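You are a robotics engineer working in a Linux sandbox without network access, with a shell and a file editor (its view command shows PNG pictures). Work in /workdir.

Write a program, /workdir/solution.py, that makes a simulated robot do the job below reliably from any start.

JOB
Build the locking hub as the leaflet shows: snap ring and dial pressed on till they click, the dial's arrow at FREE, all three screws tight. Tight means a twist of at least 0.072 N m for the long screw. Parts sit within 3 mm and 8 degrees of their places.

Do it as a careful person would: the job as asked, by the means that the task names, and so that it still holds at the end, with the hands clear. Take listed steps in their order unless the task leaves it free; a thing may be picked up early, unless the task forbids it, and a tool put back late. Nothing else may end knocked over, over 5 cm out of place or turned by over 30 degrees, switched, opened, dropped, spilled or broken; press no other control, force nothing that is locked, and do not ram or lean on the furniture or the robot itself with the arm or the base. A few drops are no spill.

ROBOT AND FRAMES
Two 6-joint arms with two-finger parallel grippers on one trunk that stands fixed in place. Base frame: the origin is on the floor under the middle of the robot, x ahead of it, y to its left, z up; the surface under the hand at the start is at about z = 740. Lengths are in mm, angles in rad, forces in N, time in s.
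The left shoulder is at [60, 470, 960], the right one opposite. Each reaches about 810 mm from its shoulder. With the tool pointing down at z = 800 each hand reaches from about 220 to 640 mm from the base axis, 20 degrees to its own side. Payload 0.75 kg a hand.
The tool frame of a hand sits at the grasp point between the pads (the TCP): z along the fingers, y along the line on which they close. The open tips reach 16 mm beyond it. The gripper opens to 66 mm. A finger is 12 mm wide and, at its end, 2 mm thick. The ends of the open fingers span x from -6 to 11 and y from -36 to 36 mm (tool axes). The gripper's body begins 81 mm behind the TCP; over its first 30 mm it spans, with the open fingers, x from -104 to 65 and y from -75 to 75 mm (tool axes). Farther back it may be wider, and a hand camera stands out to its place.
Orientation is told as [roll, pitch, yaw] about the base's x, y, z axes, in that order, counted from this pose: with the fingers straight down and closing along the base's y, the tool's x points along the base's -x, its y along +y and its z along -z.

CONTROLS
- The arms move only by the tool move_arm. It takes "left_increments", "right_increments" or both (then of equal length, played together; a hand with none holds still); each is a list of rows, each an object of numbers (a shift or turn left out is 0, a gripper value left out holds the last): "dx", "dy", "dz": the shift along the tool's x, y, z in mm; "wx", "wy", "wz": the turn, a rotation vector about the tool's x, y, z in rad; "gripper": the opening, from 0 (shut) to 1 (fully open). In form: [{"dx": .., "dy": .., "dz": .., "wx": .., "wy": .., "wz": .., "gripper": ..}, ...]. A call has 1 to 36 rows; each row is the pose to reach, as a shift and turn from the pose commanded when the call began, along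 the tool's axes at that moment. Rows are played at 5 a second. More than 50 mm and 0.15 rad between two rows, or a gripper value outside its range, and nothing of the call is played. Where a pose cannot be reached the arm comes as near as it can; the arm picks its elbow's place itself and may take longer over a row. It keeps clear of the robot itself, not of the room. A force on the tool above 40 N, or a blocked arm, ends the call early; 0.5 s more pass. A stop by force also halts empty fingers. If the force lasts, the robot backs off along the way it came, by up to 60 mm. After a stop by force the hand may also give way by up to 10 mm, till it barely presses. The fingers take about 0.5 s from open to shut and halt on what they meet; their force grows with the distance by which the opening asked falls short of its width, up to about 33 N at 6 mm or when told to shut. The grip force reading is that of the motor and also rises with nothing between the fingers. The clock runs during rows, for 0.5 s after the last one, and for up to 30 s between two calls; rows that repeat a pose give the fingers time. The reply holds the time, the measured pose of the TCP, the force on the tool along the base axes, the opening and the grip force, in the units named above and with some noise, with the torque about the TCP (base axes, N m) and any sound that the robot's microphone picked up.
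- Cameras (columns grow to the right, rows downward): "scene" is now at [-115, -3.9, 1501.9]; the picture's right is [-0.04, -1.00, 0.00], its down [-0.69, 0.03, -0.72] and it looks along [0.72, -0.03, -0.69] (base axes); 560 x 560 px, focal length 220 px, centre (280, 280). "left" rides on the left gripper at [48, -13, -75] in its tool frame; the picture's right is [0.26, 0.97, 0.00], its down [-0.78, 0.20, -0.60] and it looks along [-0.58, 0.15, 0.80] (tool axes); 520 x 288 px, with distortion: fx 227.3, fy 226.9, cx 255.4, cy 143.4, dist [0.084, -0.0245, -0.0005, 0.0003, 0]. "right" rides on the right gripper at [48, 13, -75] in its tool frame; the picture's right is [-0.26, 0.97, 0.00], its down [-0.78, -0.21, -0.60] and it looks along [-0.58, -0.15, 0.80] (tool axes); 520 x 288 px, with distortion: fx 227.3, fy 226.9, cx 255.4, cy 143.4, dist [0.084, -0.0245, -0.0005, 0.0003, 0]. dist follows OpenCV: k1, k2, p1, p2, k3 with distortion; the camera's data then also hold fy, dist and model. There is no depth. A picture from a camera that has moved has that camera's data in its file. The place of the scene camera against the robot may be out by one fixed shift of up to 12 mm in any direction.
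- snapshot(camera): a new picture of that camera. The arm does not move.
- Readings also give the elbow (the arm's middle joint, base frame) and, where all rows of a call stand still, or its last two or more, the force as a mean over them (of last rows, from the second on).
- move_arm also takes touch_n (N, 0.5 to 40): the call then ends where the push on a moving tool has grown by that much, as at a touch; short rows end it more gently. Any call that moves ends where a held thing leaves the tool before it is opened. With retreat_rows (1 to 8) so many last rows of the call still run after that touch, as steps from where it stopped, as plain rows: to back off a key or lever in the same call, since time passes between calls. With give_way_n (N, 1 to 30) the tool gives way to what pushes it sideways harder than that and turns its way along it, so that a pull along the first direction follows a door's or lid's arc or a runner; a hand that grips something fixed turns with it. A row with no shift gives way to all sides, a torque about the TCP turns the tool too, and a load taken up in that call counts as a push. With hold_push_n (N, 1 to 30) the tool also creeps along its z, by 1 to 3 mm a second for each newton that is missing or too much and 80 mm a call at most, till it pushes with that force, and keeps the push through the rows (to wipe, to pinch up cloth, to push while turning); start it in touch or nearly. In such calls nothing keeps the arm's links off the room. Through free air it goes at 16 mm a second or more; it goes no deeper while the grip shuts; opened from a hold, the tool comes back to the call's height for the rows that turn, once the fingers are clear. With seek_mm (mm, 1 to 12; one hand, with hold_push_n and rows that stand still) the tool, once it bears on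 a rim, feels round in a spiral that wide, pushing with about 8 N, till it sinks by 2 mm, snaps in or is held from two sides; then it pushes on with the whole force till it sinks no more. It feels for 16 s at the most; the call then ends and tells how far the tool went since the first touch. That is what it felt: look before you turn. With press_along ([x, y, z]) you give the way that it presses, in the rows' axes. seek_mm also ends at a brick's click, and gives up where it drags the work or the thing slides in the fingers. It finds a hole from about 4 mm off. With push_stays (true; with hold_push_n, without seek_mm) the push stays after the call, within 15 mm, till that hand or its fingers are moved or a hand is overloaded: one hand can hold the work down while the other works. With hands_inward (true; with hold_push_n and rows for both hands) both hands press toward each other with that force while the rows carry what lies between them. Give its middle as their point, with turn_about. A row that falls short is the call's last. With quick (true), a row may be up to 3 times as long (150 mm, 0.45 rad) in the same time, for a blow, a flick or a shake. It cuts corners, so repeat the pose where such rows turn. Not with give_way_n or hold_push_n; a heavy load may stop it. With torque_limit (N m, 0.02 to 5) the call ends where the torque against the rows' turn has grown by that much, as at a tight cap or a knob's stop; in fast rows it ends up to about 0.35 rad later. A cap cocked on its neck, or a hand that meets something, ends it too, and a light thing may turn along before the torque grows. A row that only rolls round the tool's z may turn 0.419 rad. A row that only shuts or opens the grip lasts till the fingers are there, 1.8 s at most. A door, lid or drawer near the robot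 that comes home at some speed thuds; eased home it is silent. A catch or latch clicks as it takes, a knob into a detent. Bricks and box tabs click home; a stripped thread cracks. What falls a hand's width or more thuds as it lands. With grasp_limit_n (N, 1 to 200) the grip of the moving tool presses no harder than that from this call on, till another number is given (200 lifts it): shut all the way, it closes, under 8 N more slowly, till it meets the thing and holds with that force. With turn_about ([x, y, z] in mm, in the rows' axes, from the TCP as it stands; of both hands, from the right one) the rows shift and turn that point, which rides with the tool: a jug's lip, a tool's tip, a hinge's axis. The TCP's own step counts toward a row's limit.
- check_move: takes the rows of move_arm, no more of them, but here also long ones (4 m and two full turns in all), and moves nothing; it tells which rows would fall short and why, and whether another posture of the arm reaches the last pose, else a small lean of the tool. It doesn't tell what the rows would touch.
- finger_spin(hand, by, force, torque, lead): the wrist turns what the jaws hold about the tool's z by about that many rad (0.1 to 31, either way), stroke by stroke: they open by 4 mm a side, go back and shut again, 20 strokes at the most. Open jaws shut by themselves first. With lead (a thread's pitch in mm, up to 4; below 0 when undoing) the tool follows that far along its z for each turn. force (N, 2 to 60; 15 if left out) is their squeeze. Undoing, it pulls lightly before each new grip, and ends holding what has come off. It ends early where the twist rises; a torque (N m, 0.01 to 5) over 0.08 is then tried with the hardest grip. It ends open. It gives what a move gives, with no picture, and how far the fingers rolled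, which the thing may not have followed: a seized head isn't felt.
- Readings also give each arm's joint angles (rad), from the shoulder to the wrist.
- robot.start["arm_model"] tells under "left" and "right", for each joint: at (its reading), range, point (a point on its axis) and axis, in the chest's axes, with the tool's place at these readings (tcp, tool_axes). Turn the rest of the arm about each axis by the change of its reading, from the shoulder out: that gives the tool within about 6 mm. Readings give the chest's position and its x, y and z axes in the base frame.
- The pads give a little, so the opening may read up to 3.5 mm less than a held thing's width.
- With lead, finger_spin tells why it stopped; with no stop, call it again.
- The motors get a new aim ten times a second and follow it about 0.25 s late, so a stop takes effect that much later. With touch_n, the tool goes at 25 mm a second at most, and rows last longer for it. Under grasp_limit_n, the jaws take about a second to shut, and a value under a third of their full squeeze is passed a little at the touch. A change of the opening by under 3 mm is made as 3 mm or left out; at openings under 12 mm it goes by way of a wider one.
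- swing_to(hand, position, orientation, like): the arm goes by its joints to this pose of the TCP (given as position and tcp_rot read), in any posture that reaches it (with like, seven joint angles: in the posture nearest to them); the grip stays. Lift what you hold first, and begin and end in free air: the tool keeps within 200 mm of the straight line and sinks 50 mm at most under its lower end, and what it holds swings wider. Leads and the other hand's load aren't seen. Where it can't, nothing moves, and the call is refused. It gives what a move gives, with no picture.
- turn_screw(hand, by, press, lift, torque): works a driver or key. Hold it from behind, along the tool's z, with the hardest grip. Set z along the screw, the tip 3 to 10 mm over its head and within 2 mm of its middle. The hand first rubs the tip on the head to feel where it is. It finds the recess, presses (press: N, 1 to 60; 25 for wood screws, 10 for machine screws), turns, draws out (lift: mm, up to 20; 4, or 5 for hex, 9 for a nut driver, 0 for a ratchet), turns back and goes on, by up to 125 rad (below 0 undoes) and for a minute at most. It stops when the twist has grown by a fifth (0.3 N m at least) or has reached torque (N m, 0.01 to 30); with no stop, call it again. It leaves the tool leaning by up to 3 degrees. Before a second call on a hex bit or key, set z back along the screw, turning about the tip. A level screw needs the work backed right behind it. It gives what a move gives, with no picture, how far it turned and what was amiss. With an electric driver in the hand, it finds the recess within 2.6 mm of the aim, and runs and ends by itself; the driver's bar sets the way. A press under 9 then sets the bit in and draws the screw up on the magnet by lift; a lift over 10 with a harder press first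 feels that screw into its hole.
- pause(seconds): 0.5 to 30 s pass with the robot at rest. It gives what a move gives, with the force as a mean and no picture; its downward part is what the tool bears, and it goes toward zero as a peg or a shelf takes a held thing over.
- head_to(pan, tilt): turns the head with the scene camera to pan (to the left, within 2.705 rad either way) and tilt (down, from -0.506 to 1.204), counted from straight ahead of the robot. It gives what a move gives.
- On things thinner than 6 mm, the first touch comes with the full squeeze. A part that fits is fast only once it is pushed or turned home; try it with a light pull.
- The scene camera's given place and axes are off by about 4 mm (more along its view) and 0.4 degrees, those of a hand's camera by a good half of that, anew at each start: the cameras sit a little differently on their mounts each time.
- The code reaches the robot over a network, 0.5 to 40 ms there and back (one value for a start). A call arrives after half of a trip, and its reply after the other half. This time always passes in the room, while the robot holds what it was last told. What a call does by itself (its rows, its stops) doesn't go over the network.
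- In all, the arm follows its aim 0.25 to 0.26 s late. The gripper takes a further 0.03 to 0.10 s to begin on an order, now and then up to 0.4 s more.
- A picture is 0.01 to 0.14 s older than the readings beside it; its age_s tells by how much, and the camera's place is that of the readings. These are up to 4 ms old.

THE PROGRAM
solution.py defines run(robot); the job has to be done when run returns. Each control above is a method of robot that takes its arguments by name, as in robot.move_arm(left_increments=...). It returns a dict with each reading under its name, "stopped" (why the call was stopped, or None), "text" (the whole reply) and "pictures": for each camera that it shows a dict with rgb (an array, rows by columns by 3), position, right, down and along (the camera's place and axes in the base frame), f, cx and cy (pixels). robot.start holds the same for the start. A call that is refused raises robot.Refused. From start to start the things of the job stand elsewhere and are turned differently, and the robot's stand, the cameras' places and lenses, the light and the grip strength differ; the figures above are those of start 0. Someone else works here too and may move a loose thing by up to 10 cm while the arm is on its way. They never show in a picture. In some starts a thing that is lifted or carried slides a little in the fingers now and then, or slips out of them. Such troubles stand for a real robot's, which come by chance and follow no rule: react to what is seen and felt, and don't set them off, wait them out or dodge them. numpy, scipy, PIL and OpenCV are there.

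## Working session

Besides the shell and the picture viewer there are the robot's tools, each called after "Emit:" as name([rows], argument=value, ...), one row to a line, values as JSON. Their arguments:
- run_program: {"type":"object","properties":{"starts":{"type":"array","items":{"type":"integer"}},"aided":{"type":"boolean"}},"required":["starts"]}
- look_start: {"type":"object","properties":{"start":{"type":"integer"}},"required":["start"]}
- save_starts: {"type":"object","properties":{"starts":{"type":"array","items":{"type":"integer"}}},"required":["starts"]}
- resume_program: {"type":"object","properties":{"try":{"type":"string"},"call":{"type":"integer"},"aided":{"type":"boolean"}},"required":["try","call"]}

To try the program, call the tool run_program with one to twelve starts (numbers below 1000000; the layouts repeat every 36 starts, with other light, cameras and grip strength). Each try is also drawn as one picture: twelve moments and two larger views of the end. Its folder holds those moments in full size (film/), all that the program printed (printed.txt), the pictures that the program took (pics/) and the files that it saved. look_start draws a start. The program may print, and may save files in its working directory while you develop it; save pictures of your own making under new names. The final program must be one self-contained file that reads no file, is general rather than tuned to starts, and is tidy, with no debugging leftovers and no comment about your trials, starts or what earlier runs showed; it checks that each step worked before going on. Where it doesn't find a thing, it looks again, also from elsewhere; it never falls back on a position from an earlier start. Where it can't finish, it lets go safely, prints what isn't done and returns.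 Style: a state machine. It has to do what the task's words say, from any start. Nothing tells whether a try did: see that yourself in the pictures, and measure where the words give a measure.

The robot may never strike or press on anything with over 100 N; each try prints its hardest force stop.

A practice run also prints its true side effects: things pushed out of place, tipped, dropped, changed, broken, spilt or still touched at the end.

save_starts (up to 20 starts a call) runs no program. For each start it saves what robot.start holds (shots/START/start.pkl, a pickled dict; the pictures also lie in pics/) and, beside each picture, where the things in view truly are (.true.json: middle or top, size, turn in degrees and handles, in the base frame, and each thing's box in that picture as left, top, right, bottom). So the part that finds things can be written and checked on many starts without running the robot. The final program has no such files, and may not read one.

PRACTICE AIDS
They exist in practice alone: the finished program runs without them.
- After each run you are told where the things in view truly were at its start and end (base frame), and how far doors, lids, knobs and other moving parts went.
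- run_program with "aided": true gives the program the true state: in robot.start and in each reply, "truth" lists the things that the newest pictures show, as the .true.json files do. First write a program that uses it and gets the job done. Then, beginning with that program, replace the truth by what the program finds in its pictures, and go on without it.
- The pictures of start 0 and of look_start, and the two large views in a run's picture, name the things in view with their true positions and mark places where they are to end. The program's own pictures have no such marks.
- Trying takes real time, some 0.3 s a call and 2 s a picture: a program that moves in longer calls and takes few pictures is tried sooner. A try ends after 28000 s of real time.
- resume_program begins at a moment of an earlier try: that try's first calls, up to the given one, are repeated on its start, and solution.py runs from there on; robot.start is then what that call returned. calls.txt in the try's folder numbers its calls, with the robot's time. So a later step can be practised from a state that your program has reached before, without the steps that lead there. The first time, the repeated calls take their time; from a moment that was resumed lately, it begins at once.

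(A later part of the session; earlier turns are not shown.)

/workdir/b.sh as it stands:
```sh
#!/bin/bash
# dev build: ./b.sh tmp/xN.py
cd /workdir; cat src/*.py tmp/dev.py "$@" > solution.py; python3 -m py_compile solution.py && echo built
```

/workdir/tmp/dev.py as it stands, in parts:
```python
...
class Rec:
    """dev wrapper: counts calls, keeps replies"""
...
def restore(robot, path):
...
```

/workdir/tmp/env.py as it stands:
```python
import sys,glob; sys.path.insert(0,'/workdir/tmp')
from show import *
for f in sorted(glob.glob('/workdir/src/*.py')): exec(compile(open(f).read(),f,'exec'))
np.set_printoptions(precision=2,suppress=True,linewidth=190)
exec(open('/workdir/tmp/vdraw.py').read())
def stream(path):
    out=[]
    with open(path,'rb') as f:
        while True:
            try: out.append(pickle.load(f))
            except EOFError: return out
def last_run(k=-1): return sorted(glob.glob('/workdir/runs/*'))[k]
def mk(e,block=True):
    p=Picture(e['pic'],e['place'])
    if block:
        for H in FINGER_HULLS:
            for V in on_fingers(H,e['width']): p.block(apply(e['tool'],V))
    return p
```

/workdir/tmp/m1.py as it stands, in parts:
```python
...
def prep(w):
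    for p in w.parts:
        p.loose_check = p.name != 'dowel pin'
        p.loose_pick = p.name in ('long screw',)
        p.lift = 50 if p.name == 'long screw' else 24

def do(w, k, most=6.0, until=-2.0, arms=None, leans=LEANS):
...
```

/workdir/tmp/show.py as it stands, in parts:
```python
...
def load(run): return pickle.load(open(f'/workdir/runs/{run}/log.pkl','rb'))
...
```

```bash
cd /workdir && cat > tmp/db.py <<'E'
import json,glob,numpy as np
def layout(n):
    out=[]
    for s in (n,n+36):
        for f in sorted(glob.glob(f'/workdir/shots/{s}/pics/*.true.json')):
            for t in json.load(open(f)):
                if not any(o['name']==t['name'] and np.hypot(*(np.array(o['centre'][:2])-t['centre'][:2]))<15 for o in out): out.append(t)
    return out
if __name__=='__main__':
    import collections
    for n in range(20):
        L=layout(n); c=collections.Counter(t['name'] for t in L)
        want={'dowel pin':2,'bronze thrust washer':1,'drive gear':1,'return spring':1,'hub body':1,'clutch ring':1,'nylon cam':1,'hub cover':1,'snap ring':1,'long screw':3,'hub dial':1,'gear board':1,'long screw holder':1,'screwdriver holder':1,'stubby screwdriver':1}
        miss={k:v-c[k] for k,v in want.items() if c[k]!=v}
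        far=[]
        for t in L:
            if t['name'] in list(want)[:11]:
                x,y,z=t['centre']; d=min(np.hypot(x-60,y-470),np.hypot(x-60,y+470))
                if d>635 or t['tilt']>3: far.append('%s(%d,%d,%d d%d t%d)'%(t['name'].split()[-1],x,y,t['foot_top_z'][0],d,t['tilt']))
        print(n,'missing',{k.split()[-1] if 'driver h' not in k else 'dh':v for k,v in miss.items()},' '.join(far))
E
python3 tmp/db.py
```

```text
Traceback (most recent call last):
  File "/workdir/tmp/db.py", line 12, in <module>
    L=layout(n); c=collections.Counter(t['name'] for t in L)
  File "/workdir/tmp/db.py", line 7, in layout
    if not any(o['name']==t['name'] and np.hypot(*(np.array(o['centre'][:2])-t['centre'][:2]))<15 for o in out): out.append(t)
           ~~~^^^^^^^^^^^^^^^^^^^^^^^^^^^^^^^^^^^^^^^^^^^^^^^^^^^^^^^^^^^^^^^^^^^^^^^^^^^^^^^^^^^^^^^^^^^^^^^^^
  File "/workdir/tmp/db.py", line 7, in <genexpr>
    if not any(o['name']==t['name'] and np.hypot(*(np.array(o['centre'][:2])-t['centre'][:2]))<15 for o in out): out.append(t)
               ~^^^^^^^^
TypeError: string indices must be integers, not 'str'
```

```bash
cd /workdir && sed -i "s/for t in json.load(open(f)):/d=json.load(open(f))\n            for t in (d if isinstance(d,list) else d['things']):/" tmp/db.py && python3 tmp/db.py
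```

```text
0 missing {'dh': 1, 'screwdriver': 1} screw(637,148,752 d660 t0) screw(647,109,752 d689 t0)
1 missing {} pin(433,255,739 d430 t90) gear(278,482,737 d218 t24)
2 missing {} cover(560,71,740 d639 t0)
3 missing {} screw(637,191,752 d640 t0) screw(641,152,752 d662 t0)
4 missing {} cover(623,7,740 d728 t0) screw(614,155,752 d637 t0)
5 missing {'holder': 1, 'dh': 1} pin(299,250,739 d324 t90) cover(621,-44,740 d704 t0) screw(629,167,752 d644 t0) screw(624,127,752 d660 t0)
6 missing {'dh': 1, 'screwdriver': 1} spring(470,33,740 d599 t12) cover(609,-81,740 d672 t0)
7 missing {'dh': 1} cover(553,-3,740 d679 t0)
8 missing {'pin': 1} gear(517,61,738 d613 t16) cam(530,-25,740 d647 t0)
9 missing {'dh': 1, 'screwdriver': 1} pin(682,215,740 d672 t0) cover(661,-126,740 d692 t0)
10 missing {'pin': 1, 'screw': 1} gear(472,261,738 d461 t32) spring(415,413,740 d359 t20) cover(603,8,740 d712 t0)
11 missing {'pin': 1} gear(422,158,738 d477 t15) spring(623,53,740 d700 t0)
12 missing {'holder': 1} pin(606,134,740 d641 t0) gear(433,78,737 d541 t33) spring(561,0,740 d686 t0)
13 missing {'dh': 1, 'screwdriver': 1} pin(530,38,740 d638 t0) gear(482,151,736 d529 t28)
14 missing {'holder': 1} pin(672,249,740 d650 t0) gear(440,152,738 d495 t26) spring(465,279,739 d447 t29) cover(558,-67,740 d640 t0)
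15 missing {'pin': 1, 'dh': 1} cover(576,-5,740 d694 t0)
16 missing {'holder': 1} spring(564,-1,740 d688 t0)
17 missing {'pin': 1} cover(572,-41,740 d667 t0) screw(601,95,752 d658 t0)
18 missing {'dh': 1, 'screwdriver': 1} spring(475,74,739 d573 t11)
19 missing {} pin(534,39,740 d640 t0)
```

```bash
cd /workdir && cat > tmp/x4.py <<'E'
def run(robot):
    robot=Rec(robot); w=restore(robot,'/workdir/runs/013_start9/ck_cal.pkl'); prep(w)
    do(w,0)
    do(w,2,3.0)
    do(w,3)
E
./b.sh tmp/m1.py tmp/x4.py; cat > d.sh <<'E'
#!/bin/bash
# last run's debug output
cd /workdir; cut -c1-${2:-250} $(ls -d runs/* | tail -${1:-1} | head -1)/dbg.txt
E
chmod +x d.sh
```

```text
built
```

Emit:
resume_program(try="013_start9", call=25, aided=true)

```text
start 9: the program ran to its end; ended at 198 s after 146 calls; force stops 0; side effects: none; picture: runs/020_start9/film.png
truly, at the start (base frame, mm): dowel pin middle [529.0, 403.0, 753.0], turned 177.0 degrees; dowel pin middle [682.0, 215.0, 753.0], turned 69.0 degrees; bronze thrust washer middle [436.0, 285.0, 766.0], turned -92.0 degrees; drive gear middle [412.0, 28.0, 750.0], turned -52.0 degrees; return spring middle [472.0, 133.0, 753.0], turned 32.0 degrees; hub body middle [451.0, -184.0, 757.0], turned -75.0 degrees; clutch ring middle [405.0, -306.0, 747.0], turned 58.0 degrees; nylon cam middle [590.0, -383.0, 753.0], turned 74.0 degrees; hub cover middle [661.0, -126.0, 750.0], turned 86.0 degrees; snap ring middle [429.0, 216.0, 767.0], turned -92.0 degrees; long screw middle [597.0, 320.0, 784.0], turned -85.0 degrees; long screw middle [601.0, 280.0, 784.0], turned -85.0 degrees; long screw middle [604.0, 240.0, 784.0], turned -85.0 degrees; hub dial middle [519.0, -293.0, 752.0], turned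 -135.0 degrees; gear board middle [470.0, 274.0, 753.0], turned -92.0 degrees; long screw holder middle [601.0, 280.0, 766.0], turned -85.0 degrees
truly, at the end (base frame, mm): dowel pin middle [576.0, 58.0, 783.0], turned -131.0 degrees; bronze thrust washer middle [545.0, 35.0, 772.0], turned -130.0 degrees; drive gear middle [545.0, 35.0, 784.0], turned 30.0 degrees; return spring middle [472.0, 133.0, 753.0], turned 32.0 degrees; hub body middle [451.0, -184.0, 757.0], turned -75.0 degrees; clutch ring middle [405.0, -306.0, 747.0], turned 58.0 degrees; nylon cam middle [590.0, -383.0, 753.0], turned 74.0 degrees; hub cover middle [661.0, -126.0, 750.0], turned 86.0 degrees; snap ring middle [429.0, 216.0, 767.0], turned -92.0 degrees; hub dial middle [519.0, -293.0, 752.0], turned -135.0 degrees; gear board middle [470.0, 274.0, 753.0], turned -92.0 degrees; long screw holder middle [601.0, 280.0, 766.0], turned -85.0 degrees; hub leaflet middle [876.0, -2.0, 873.0], turned -95.0 degrees; stubby screwdriver middle [639.0, -283.0, 794.0], turned -83.0 degrees; screwdriver holder middle [637.0, -279.0, 760.0], turned -77.0 degrees
```

```bash
cd /workdir && ./d.sh; python3 tmp/fv.py - all 200
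```

```text
PLAN dowel pin left [0.   0.54 1.   2.   1.94] 5.59 146
pick dowel pin pic 0 score 0.76 [ 2.37  9.9  -0.59  0.01  0.02  0.  ] at [538.76 400.12 739.41] truth [([529.0, 403.0, 753.0], 177.0, 0, [740.0, 766.0])]
  miss [ 0.23 -0.12 -0.5 ]
  width 6.5 force 28.6 moved [ 0.51 -0.02 -0.19 -0.06 -0.06 -0.1 ]
  base score 0.78 seen 127 [ 0.3 -0.2 -0.1 -0.2  0.1 -0. ]
  hand pic 1 score 0.92 seen 37 w 6.1 moved [-1.5  0.2  0.4 -0.   3.7 -0. ] at [575.6  63.8 781.4] tilt 4.6 yaw -40.3 truth [([566.0, 65.0, 796.0], -131.0, 1, [783.0, 809.0])]
  hover 1 [ 0.84 -0.56  4.43]
    push 0 lat [-0.01  0.41] z -0.1 rot [-0.  -0.2 -0.1] F [ 2. -0.  2.] w 6.1 
    push 0 lat [0.67 0.64] z -1.6 rot [-0.3 -0.4 -0.1] F [1. 1. 6.] w 6.1 
  base score 0.77 seen 96 [ 1.  -0.4 -0.4 -0.1  0.1 -0. ]
  hand pic 2 score 0.84 seen 37 w 6.1 moved [-1.5 -0.4  1.3 -0.5 -1.1  0. ] at [570.5  67.1 769.5] tilt 1.7 yaw -40.1 truth [([561.0, 69.0, 783.0], -131.0, 5, [770.0, 796.0])]
  hover 0 [0.33 0.43 4.1 ]
    push 0 lat [0.6  0.04] z -0.5 rot [0.  0.1 0.1] F [-8.  0.  2.] w 6.1 
    push 0 lat [1.41 0.17] z -2.3 rot [-0.1 -0.1  0.3] F [-9.  0.  5.] w 6.1 
    push 3 lat [2.   0.14] z -2.4 rot [-0.2 -0.3  0. ] F [-8.  0.  8.] w 6.1 
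    push 6 lat [2.01 0.2 ] z -2.5 rot [-0.3 -0.4  0.1] F [-1.  1. 11.] w 6.1 
  base score 0.71 seen 94 [ 0.7  0.  -0.3 -0.2  0.1 -0. ]
  hand pic 3 score 0.48 seen 31 w 6.1 moved [-0.3  0.   2.5  0.1  0.4  0. ] at [581.   60.2 769.6] tilt 0.1 yaw -39.9 truth [([572.0, 62.0, 781.0], -131.0, 2, [768.0, 794.0])]
  hover 2 [ 0.28 -0.85  3.34]
    push 0 lat [ 0.99 -0.58] z 0.7 rot [-0.4 -0.4 -0.3] F [1. 0. 4.] w 6.1 
    push 0 lat [ 1.65 -0.45] z -0.3 rot [-0.5 -0.5 -0.3] F [-2. -0.  6.] w 6.1 
    push 3 lat [ 1.38 -0.33] z -0.8 rot [-0.4 -0.5 -0.2] F [ 0. -1.  4.] w 6.1 
    push 6 lat [ 1.18 -0.45] z -1.1 rot [-0.5 -0.2  0.1] F [-1.  1.  8.] w 6.1 
  base score 0.73 seen 91 [ 0.5 -0.1 -0.  -0.1  0.1 -0. ]
  hand pic 4 score 0.43 seen 35 w 6.1 moved [-2.7  0.   1.3  0.1  1.9  0. ] at [577.8  62.2 769.8] tilt 1.5 yaw -39.9 truth [([571.0, 62.0, 780.0], -131.0, 3, [766.0, 793.0])]
  hover 2 [-0.4  -0.3   4.19]
    push 0 lat [ 3.33 -0.26] z 3.5 rot [-0.7 -0.6  0.3] F [-2. -0.  3.] w 6.5 
    push 3 lat [ 2.95 -0.26] z 3.4 rot [-0.5 -0.5  0.1] F [-3. -0.  5.] w 6.5 
    push 6 lat [ 2.84 -0.25] z 3.4 rot [-0.6 -0.5 -0.1] F [0. 0. 6.] w 6.5 
  base score 0.76 seen 104 [ 0.6 -0.3 -0.1 -0.2  0.1 -0. ]
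  hand pic 5 score 0.53 seen 39 w 6.5 moved [ 1.  -0.1 -3.4 -0.3 -3.1 -0. ] at [581.9  58.7 769.9] tilt 3.9 yaw -40.1 truth [([574.0, 59.0, 783.0], -131.0, 11, [770.0, 797.0])]
  hover 0 [0.4  0.46 4.38]
    push 0 lat [0.78 0.07] z -0.0 rot [0.1 0.2 0.1] F [-10.   1.   2.] w 6.5 
    push 0 lat [2.46 0.07] z 0.2 rot [-0.1 -0.   0.1] F [-5. -0.  4.] w 6.5 
    push 3 lat [3.65 0.1 ] z 0.2 rot [-0.3 -0.4  0.2] F [3. 0. 7.] w 6.5 
    push 6 lat [3.08 0.19] z 0.4 rot [-0.2 -0.3  0.2] F [-5.  1.  7.] w 6.5 
  base score 0.79 seen 99 [ 0.7 -0.1  0.3 -0.1  0.1 -0. ]
  hand pic 6 score 0.79 seen 38 w 6.5 moved [ 2.3 -0.  -0.  -0.2 -3.2 -0. ] at [583.4  57.9 770.2] tilt 3.6 yaw -39.8 truth [([574.0, 59.0, 783.0], -131.0, 6, [770.0, 796.0])]
  hand pic 7 score 0.93 seen 38 w 6.5 moved [ 0.8  0.1 -0.3 -0.1 -1.  -0. ] at [584.1  56.8 782.3] tilt 4.3 yaw -39.7 truth [([575.0, 59.0, 796.0], -131.0, 6, [782.0, 809.0])]
  after pic 8 score 0.55 [ 0.  -0.1  3.   0.7  0.2  0. ] truth [([576.0, 58.0, 783.0], -131.0, 0, [770.0, 796.0])] goal [579.25  61.41 765.15]
CHECKPOINT p0 call 100
PLAN bronze thrust washer left [0.17 0.54 1.   2.   2.  ] 5.59 175
pick bronze thrust washer pic 9 score 0.61 [12.8  -0.23  0.91 -0.02 -0.05 -0.  ] at [448.79 284.32 764.91] truth [([436.0, 285.0, 766.0], -92.0, 0, [764.0, 768.0])]
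  miss [ 0.12  0.15 -0.38]
  width 36.9 force 27.5 moved [ 0.41  0.1   0.33 -0.02  0.15  0.35]
  base score 0.86 seen 110 [ 0.1  0.1 -0.4  0.1  0.1  0.3]
  hand pic 10 score 0.62 seen 66 w 36.9 moved [-0.4 -0.2 -0.2  0.2 -1.1 -0. ] at [551.7  36.7 810.3] tilt 0.6 yaw -40.0 truth [([544.0, 37.0, 812.0], -130.0, 1, [810.0, 815.0])]
  hover 0 [ 0.2  -0.68  3.11]
    push 0 lat [ 0.43 -0.44] z 31.3 rot [-0.   0.1 -0.1] F [ 0. -1.  2.] w 36.9 
    push 0 lat [ 0.69 -0.17] z 26.9 rot [-0.   0.1 -0. ] F [-1.  0.  2.] w 36.9 
    push 0 lat [ 1.21 -0.04] z 23.2 rot [ 0.  0. -0.] F [-1. -0.  4.] w 36.9 
    push 0 lat [1.62 0.4 ] z 22.7 rot [ 0.  -0.2  0.1] F [-2.  1.  6.] w 36.9 
    push 3 lat [0.32 0.59] z 19.1 rot [ 0.1 -0.1  0.1] F [2. 0. 2.] w 36.9 
    push 0 lat [0.89 0.02] z 15.4 rot [-0.1 -0.3  0.1] F [2. 1. 2.] w 36.9 
    push 0 lat [0.37 0.24] z 11.4 rot [-0.1 -0.2  0.1] F [1. 1. 3.] w 36.9 
    push 0 lat [0.67 0.1 ] z 7.7 rot [-0.2 -0.1  0.1] F [-2.  1.  3.] w 36.9 
    push 0 lat [ 0.41 -0.11] z 4.3 rot [-0.2 -0.1  0.1] F [-2.  1.  4.] w 36.9 
    push 0 lat [1.05 0.35] z 2.6 rot [-0.3 -0.3  0.2] F [1. 0. 4.] w 36.9 
    push 3 lat [1.16 0.48] z 2.5 rot [-0.3 -0.4  0. ] F [-2. -0.  6.] w 36.9 
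  hand pic 11 score 0.50 seen 64 w 36.9 moved [-0.3 -0.1  0.4 -0.9  8.5 -0. ] at [553.   34.8 772.5] tilt 8.2 yaw -39.7 truth [([545.0, 35.0, 774.0], -130.0, 7, [770.0, 779.0])]
  after pic 12 score 0.57 [ 0.   0.3  0.9 -0.6  0.8 -0. ] truth [([545.0, 35.0, 772.0], -130.0, 0, [770.0, 774.0])] goal [552.1   35.1  769.61]
CHECKPOINT p2 call 130
PLAN drive gear left [3.49 0.46 1.   2.   1.99] 2.09 124
pick drive gear pic 13 score 0.73 [ 8.15 -5.09  2.98  0.    0.01 -0.6 ] at [421.56  29.   742.98] truth [([412.0, 28.0, 750.0], -52.0, 0, [740.0, 760.0])]
  miss [-0.27 -0.7   1.47]
  width 36.5 force 28.3 moved [ 0.08 -0.67 -0.14 -0.    0.06 -0.01]
  base score 0.93 seen 75 [-0.6  0.4 -0.2  0.   0.1  0.1]
  hand pic 14 score 0.65 seen 105 w 36.5 moved [-0.5  0.6 -0.6  0.4 -0.2  0.5] at [551.2  35.2 817.6] tilt 0.7 yaw 120.8 truth [([546.0, 34.0, 825.0], 30.0, 0, [815.0, 835.0])]
  hover 3 [-0.03  0.72  5.19]
    push 0 lat [-0.38 -0.41] z 32.7 rot [ 0.1  0.  -0.2] F [ 1. -1.  2.] w 36.5 
    push 0 lat [-0.33 -0.51] z 28.5 rot [-0.  -0.1 -0.2] F [2. 0. 2.] w 36.5 
    push 0 lat [-0.86 -0.88] z 22.0 rot [ 0.2  0.2 -0.2] F [-3.  0.  2.] w 36.5 
    push 0 lat [-0.48 -0.23] z 15.7 rot [ 0.2  0.1 -0.1] F [-3.  0.  2.] w 36.5 
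    push 0 lat [-0.69 -0.25] z 9.6 rot [ 0.2  0.1 -0.2] F [-4. -0.  3.] w 36.5 
    push 0 lat [-0.59 -0.23] z 6.8 rot [ 0.1  0.1 -0.1] F [-7.  0.  6.] w 36.5 
    push 0 lat [-0.46 -0.24] z 6.3 rot [0.1 0.1 0.2] F [-10.   1.  10.] w 36.5 
    push 3 lat [-0.34  0.1 ] z 6.0 rot [-0.   0.1  0.3] F [-4. -1. 12.] w 36.5 
    push 6 lat [-0.3   0.19] z 6.1 rot [0.1 0.3 0.3] F [-15.   1.  13.] w 36.5 
  hand pic 15 score 0.70 seen 105 w 36.5 moved [ 0.3  0.1  0.  -0.1 -0.2  0.3] at [551.   35.9 775.9] tilt 0.5 yaw 120.7 truth [([545.0, 35.0, 784.0], 30.0, 0, [774.0, 794.0])]
  after pic 16 score 0.71 [ 0.3  0.3  2.  -0.8  1.  -0. ] truth [([545.0, 35.0, 784.0], 30.0, 0, [774.0, 794.0])] goal [551.38  35.44 773.76]
CHECKPOINT p3 call 171
```

```bash
cd /workdir && python3 tmp/fv.py - 2,3,4,5,6,8 80 -n
```

```text
(no output)
```

View /workdir/tmp/v.png

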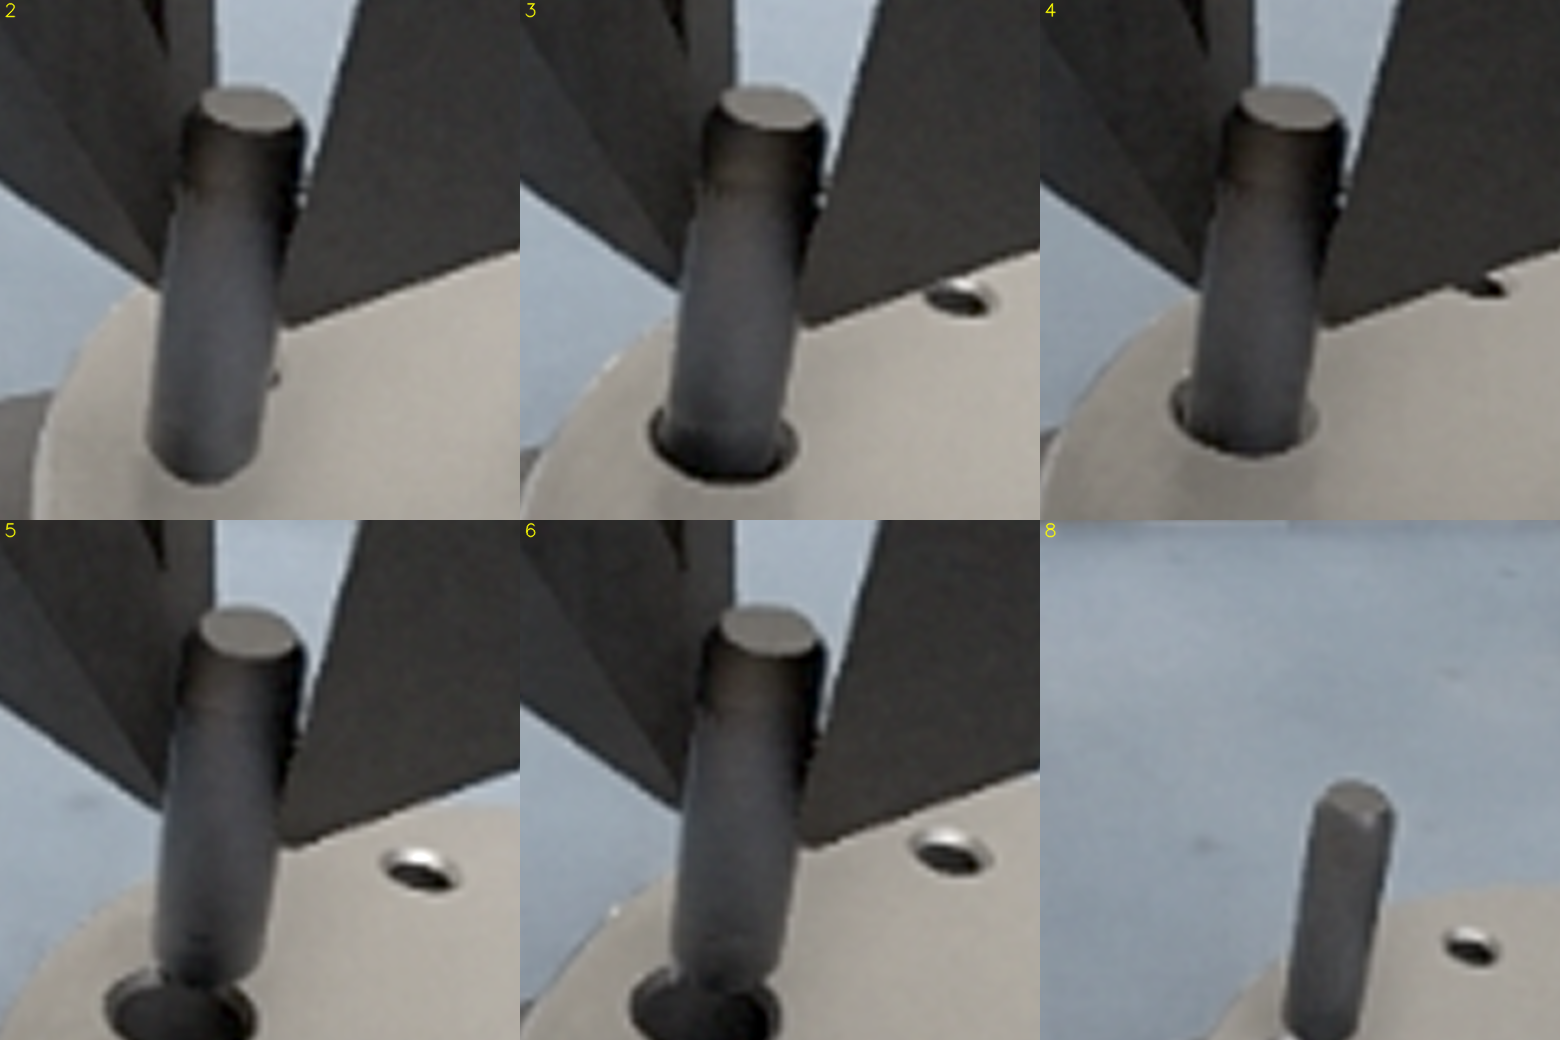

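```bash
cd /workdir && wc -l src/*.py tmp/m1.py tmp/dev.py tmp/x*.py && cat b.sh d.sh
```

```text
   99 src/a_math.py
   82 src/b_kin.py
  125 src/c_arm.py
  277 src/d_camera.py
   88 src/e_shapes.py
   84 src/f_plan.py
   97 src/h_work.py
  185 tmp/m1.py
   95 tmp/dev.py
   38 tmp/x1.py
   22 tmp/x2.py
   10 tmp/x3.py
    5 tmp/x4.py
   17 tmp/x5.py
   25 tmp/x6.py
   29 tmp/x7.py
   40 tmp/x8.py
    8 tmp/x9.py
 1326 total
#!/bin/bash
# dev build: ./b.sh tmp/xN.py
cd /workdir; cat src/*.py tmp/dev.py "$@" > solution.py; python3 -m py_compile solution.py && echo built
#!/bin/bash
# last run's debug output
cd /workdir; cut -c1-${2:-250} $(ls -d runs/* | tail -${1:-1} | head -1)/dbg.txt
```

```bash
cd /workdir && cat src/a_math.py src/b_kin.py src/c_arm.py
```

```text
import cv2
import numpy as np
from scipy import ndimage
from scipy.optimize import least_squares
from scipy.spatial.transform import Rotation

UP = np.array([0.0, 0.0, 1.0])
TABLE = 740.0


# ---------------------------------------------------------------- geometry

def rot_x(a):
    c, s = np.cos(a), np.sin(a)
    return np.array([[1.0, 0, 0], [0, c, -s], [0, s, c]])


def rot_y(a):
    c, s = np.cos(a), np.sin(a)
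    return np.array([[c, 0, s], [0, 1.0, 0], [-s, 0, c]])


def rot_z(a):
    c, s = np.cos(a), np.sin(a)
    return np.array([[c, -s, 0], [s, c, 0], [0, 0, 1.0]])


def rot_exp(w):
    return cv2.Rodrigues(np.asarray(w, float))[0]


def rot_log(R):
    return Rotation.from_matrix(R).as_rotvec()


def pose(p=(0, 0, 0), R=None):
    T = np.eye(4)
    T[:3, 3] = p
    if R is not None:
        T[:3, :3] = R
    return T


def inv(T):
    return pose(-T[:3, :3].T @ T[:3, 3], T[:3, :3].T)


def apply(T, P):
    return np.asarray(P, float) @ T[:3, :3].T + T[:3, 3]


def shifted(T, d):
    return pose(T[:3, 3] + d, T[:3, :3])


def twist(x):
    """The small motion given by a shift and a rotation vector."""
    return pose(x[:3], rot_exp(x[3:]))


def untwist(T):
    return np.r_[T[:3, 3], rot_log(T[:3, :3])]


def adjoint(T):
    """Carries small motions from the axes of frame T into the axes that T is given in."""
    R = T[:3, :3]
    return np.block([[R, np.cross(T[:3, 3], R.T).T], [np.zeros((3, 3)), R]])


def wrap(a, period=2 * np.pi):
    return (a + period / 2) % period - period / 2


def unit(v):
    return v / np.maximum(np.linalg.norm(v, axis=-1, keepdims=True), 1e-9)


def norm(v):
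    return float(np.linalg.norm(v))


def polar(r, angle, z=0.0):
    return np.array([r * np.cos(angle), r * np.sin(angle), z])


def yaw_of(T):
    return float(np.arctan2(T[1, 0] - T[0, 1], T[0, 0] + T[1, 1]))


def tilt_of(T):
    return float(np.arccos(np.clip(T[2, 2], -1, 1)))


def turn_between(a, b):
    """The shortest rotation that takes direction a to direction b."""
    axis = np.cross(a, b)
    return rot_exp(unit(axis) * np.arctan2(norm(axis), a @ b))



# ---------------------------------------------------------------- kinematics

TOOL_DOWN = np.diag([-1.0, 1.0, -1.0])
UPPER_ARM = np.array([59.55, 0.0, 300.0])
FOREARM = 300.0
HAND = 199.75
JOINT_LOW = np.array([-3.054, -1.815, 0.035, -3.054, -1.8326, -3.054])
JOINT_HIGH = np.array([3.054, 1.2217, 3.1067, 3.054, 2.199, 3.054])
WRIST_SAG = 8e-3
STIFFNESS = np.array([60.0, 280.0, 270.0, 55.0, 110.0, 6.0])


def tool_axes(heading, lean):
    """Fingers pointing down and, by `lean`, forward along `heading`; they close on a level line."""
    return rot_z(heading) @ rot_y(-lean) @ TOOL_DOWN


class Chain:
    """The joints of one arm. `offsets` holds what the six readings and the shoulder's place are out by."""

    def __init__(self, side):
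        self.sign = 1.0 if side == "right" else -1.0
        self.shoulder = np.array([60.0, -470.0 * self.sign, 960.0])
        self.offsets = np.zeros(9)

    def nominal(self, q):
        A = rot_z(self.sign * q[0]) @ rot_y(q[1])
        elbow = self.shoulder + A @ UPPER_ARM
        A = A @ rot_y(q[2])
        wrist = elbow + FOREARM * A[:, 2]
        A = A @ rot_z(self.sign * q[3]) @ rot_y(q[4]) @ rot_z(self.sign * q[5])
        return pose(wrist + HAND * A[:, 2], A)

    def solve(self, T):
        """The joints that give this nominal pose, or the stretched arm that comes nearest to it."""
        w = T[:3, 3] - HAND * T[:3, 2] - self.shoulder
        upper, bend, d = norm(UPPER_ARM), np.arctan2(UPPER_ARM[0], UPPER_ARM[2]), norm(w)
        azimuth = np.arctan2(w[1], w[0])
        lift = np.arccos(np.clip((upper ** 2 + d * d - FOREARM ** 2) / (2 * upper * d), -1, 1))
        q1 = np.arctan2(np.hypot(w[0], w[1]), w[2]) - lift - bend
        q2 = np.arccos(np.clip((d * d - upper ** 2 - FOREARM ** 2) / (2 * upper * FOREARM), -1, 1)) + bend
        M = (rot_z(azimuth) @ rot_y(q1 + q2)).T @ T[:3, :3]
        return np.array([self.sign * azimuth, q1, q2, self.sign * np.arctan2(M[1, 2], M[0, 2]),
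                         np.arccos(np.clip(M[2, 2], -1, 1)), self.sign * np.arctan2(M[2, 1], -M[2, 0])])

    def error(self, q):
        """True joints less read joints: the offsets, and the wrist giving under the hand's weight."""
        A = rot_y(q[1] + q[2]) @ rot_z(self.sign * q[3])
        moment = np.cross(A @ [np.sin(q[4]), 0, np.cos(q[4])], -UP)
        sag = WRIST_SAG * np.array([0, 0, 0, self.sign * moment @ A[:, 2], moment @ A[:, 1], 0])
        return self.offsets[:6] + sag

    def true_pose(self, q):
        return shifted(self.nominal(q + self.error(q)), self.offsets[6:])

    def joints(self, T):
        """The joint readings at which the tool truly has this pose."""
        q = self.solve(shifted(T, -self.offsets[6:]))
        return q - self.error(q - self.offsets[:6])

    def strain(self, q, point, force, torque):
        """How far the motors' aims must lead the joints to bear on a point of the tool (N and N m, base axes)."""
        T, load = self.nominal(q), np.zeros(6)
        for joint, nudge in enumerate(1e-5 * np.eye(6)):
            S = self.nominal(q + nudge)
            load[joint] = (apply(S, point) - apply(T, point)) @ force / 1000 + rot_log(S[:3, :3] @ T[:3, :3].T) @ torque
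        return load / 1e-5 / STIFFNESS

    def azimuth(self, point):
        return float(np.arctan2(point[1] - self.shoulder[1], point[0] - self.shoulder[0]))

    def slack(self, T):
        """How far a pose lies within the arm's easy range, in mm; below zero it lies outside."""
        stretch = norm(T[:3, 3] - HAND * T[:3, 2] - self.shoulder - self.offsets[6:])
        if stretch > 600.0:
            return 594.0 - stretch
        q = self.joints(T)
        joints = min((q - JOINT_LOW).min() - 0.12, (JOINT_HIGH - q).min() - 0.12, q[4] - 0.25, 2.6 - abs(q[3]),
                     q[2] - 0.5)
        return min(594.0 - stretch, stretch - 190.0, 200.0 * joints)


# ---------------------------------------------------------------- arms

OPENING = 66.0
ROW_KEYS = ("dx", "dy", "dz", "wx", "wy", "wz")
FRICTION = np.array([0.0022, 0.014, 0.006, 0.002, 0.003, 0.003])
REVERSAL = np.array([0.0008, 0.004, 0.002, 0.0015, 0.0015, 0.0015])


class Trouble(Exception):
    """A step did not work out."""


class Arm(Chain):
    """Drives one arm to true poses.

    Each joint trails its motor's aim by a band of friction, so the aim leads in the way that the joint is
    to go. What is left of the miss after a free move goes into `command`, the pose believed commanded.
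    """

    def __init__(self, robot, side):
        super().__init__(side)
        self.robot, self.side = robot, side
        self.mount = nominal_mount(self.sign)
        self.way = np.zeros(6)
        self.held = None
        self.read(robot.start)
        self.goal = self.q.copy()
        self.command = self.nominal(self.q)

    def read(self, reply):
        roll, pitch, yaw = reply[self.side + "_tcp_rot"]
        self.q = self.solve(pose(reply[self.side + "_position"], rot_z(yaw) @ rot_y(pitch) @ rot_x(roll) @ TOOL_DOWN))
        self.tool = self.true_pose(self.q)
        self.width = float(reply[self.side + "_gripper_width"])
        self.force = np.array(reply[self.side + "_wrist_force"], float)
        self.reply = reply

    def play(self, aims, opening=None, **options):
        """Plays poses as rows; tells why they were stopped, if they were."""
        poses = [self.command]
        for T in aims:
            step = untwist(inv(poses[-1]) @ T)
            n = int(np.ceil(max(norm(step[:3]) / 47.0, norm(step[3:]) / 0.14, 1e-6)))
            poses += [poses[-1] @ twist(step * k / n) for k in range(1, n)] + [T]
        for first in range(1, len(poses), 36):
            chunk = poses[first:first + 36]
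            rows = [dict(zip(ROW_KEYS, map(float, untwist(inv(self.command) @ T)))) for T in chunk]
            if opening is not None:
                rows[0]["gripper"] = float(np.clip(opening / OPENING, 0, 1))
            self.read(self.robot.move_arm(**{self.side + "_increments": rows}, **options))
            self.command = chunk[-1]
            if self.reply["stopped"]:
                self.goal, self.command = self.q.copy(), self.nominal(self.q)
                return self.reply["stopped"]
        return None

    def follow(self, path, opening=None, free=True, **options):
        """Runs through a list of joint readings. `free` tells that the tool touches nothing at the end."""
        aims, last = [], self.q if free else self.goal
        for q in path:
            turning = np.where(np.sign(q - last) == self.way, True, abs(q - last) > REVERSAL)
            self.way, last = np.where(turning, np.sign(q - last), self.way), np.where(turning, q, last)
            aims.append(self.nominal(q + FRICTION * self.way))
        self.goal = path[-1]
        stopped = self.play(aims, opening, **options)
        if free and not stopped:
            here, wanted = self.nominal(self.q), self.nominal(self.goal)
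            shift, turn = here[:3, 3] - wanted[:3, 3], rot_log(here[:3, :3] @ wanted[:3, :3].T)
            shift *= 0.5 + 0.5 * abs(shift) / (abs(shift) + 3.0)
            turn *= 0.4 + 0.5 * norm(turn) / (norm(turn) + 0.02)
            self.command = pose(self.command[:3, 3] + shift, rot_exp(turn) @ self.command[:3, :3])
        return stopped

    def line_path(self, start, end, speed):
        """Joint readings along a straight line, `speed` mm apart at most."""
        shift, turn = end[:3, 3] - start[:3, 3], rot_log(start[:3, :3].T @ end[:3, :3])
        n = int(np.ceil(max(norm(shift), 300.0 * norm(turn)) / speed - 1e-6))
        return [self.joints(pose(start[:3, 3] + shift * k / n, start[:3, :3] @ rot_exp(turn * k / n)))
                for k in range(1, n + 1)]

    @staticmethod
    def joint_path(start, end, speed=42.0):
        """Joint readings from one posture to another, easing in and out."""
        n = int(np.ceil((abs(end - start) * [650, 650, 450, 300, 350, 300]).max() / speed)) + 2
        steps = np.cumsum(np.minimum(np.minimum(np.arange(1, n + 1), np.arange(n, 0, -1)), 3.0))
        return [start + (end - start) * s / steps[-1] for s in steps]

    def line(self, T, speed=20.0, opening=None, free=True, **options):
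        path = self.line_path(self.tool if free else self.true_pose(self.goal), T, speed)
        return self.follow(path or [self.joints(T)], opening, free, **options)

    def miss(self, T, point):
        """By how much a point that rides on the tool is off the place where pose T would put it."""
        return apply(self.tool, point) - apply(T, point)

    def descend(self, T, point=(0, 0, 16), within=0.8, tries=6):
        """Comes down to a pose in shrinking steps, and corrects until a point on the tool is close beside it."""
        for height in (14.0, 5.0):
            if self.miss(T, point)[2] > height + 4.0 and self.line(shifted(T, UP * height), 10.0):
                raise Trouble("the hand met something on its way down")
        for _ in range(tries):
            self.line(T, 5.0)
            miss = self.miss(T, point)
            if norm(miss[:2]) < within and abs(miss[2]) < 1.6 * within:
                break

    def press(self, T, point, force, torque=(0, 0, 0), rows=1, **options):
        """Aims at a pose, and beyond it by as much as gives this load at a point of the tool and no other."""
        self.goal = self.joints(T)
        lead = FRICTION * self.way + self.strain(self.goal, point, np.array(force, float), np.array(torque, float))
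        start, aim = self.solve(self.command), self.goal + lead
        return self.play([self.nominal(start + (aim - start) * k / rows) for k in range(1, rows + 1)], **options)

    def grip(self, opening, rows=3, **options):
        return self.play([self.command] * rows, opening, **options)

    def look(self):
        """A picture from the hand's camera, with the fingers masked."""
        picture = Picture(self.robot.snapshot(camera=self.side)["pictures"][self.side], self.tool @ self.mount)
        for hull in FINGER_HULLS:
            for points in on_fingers(hull, self.width):
                picture.block(apply(self.tool, points))
        return picture
```

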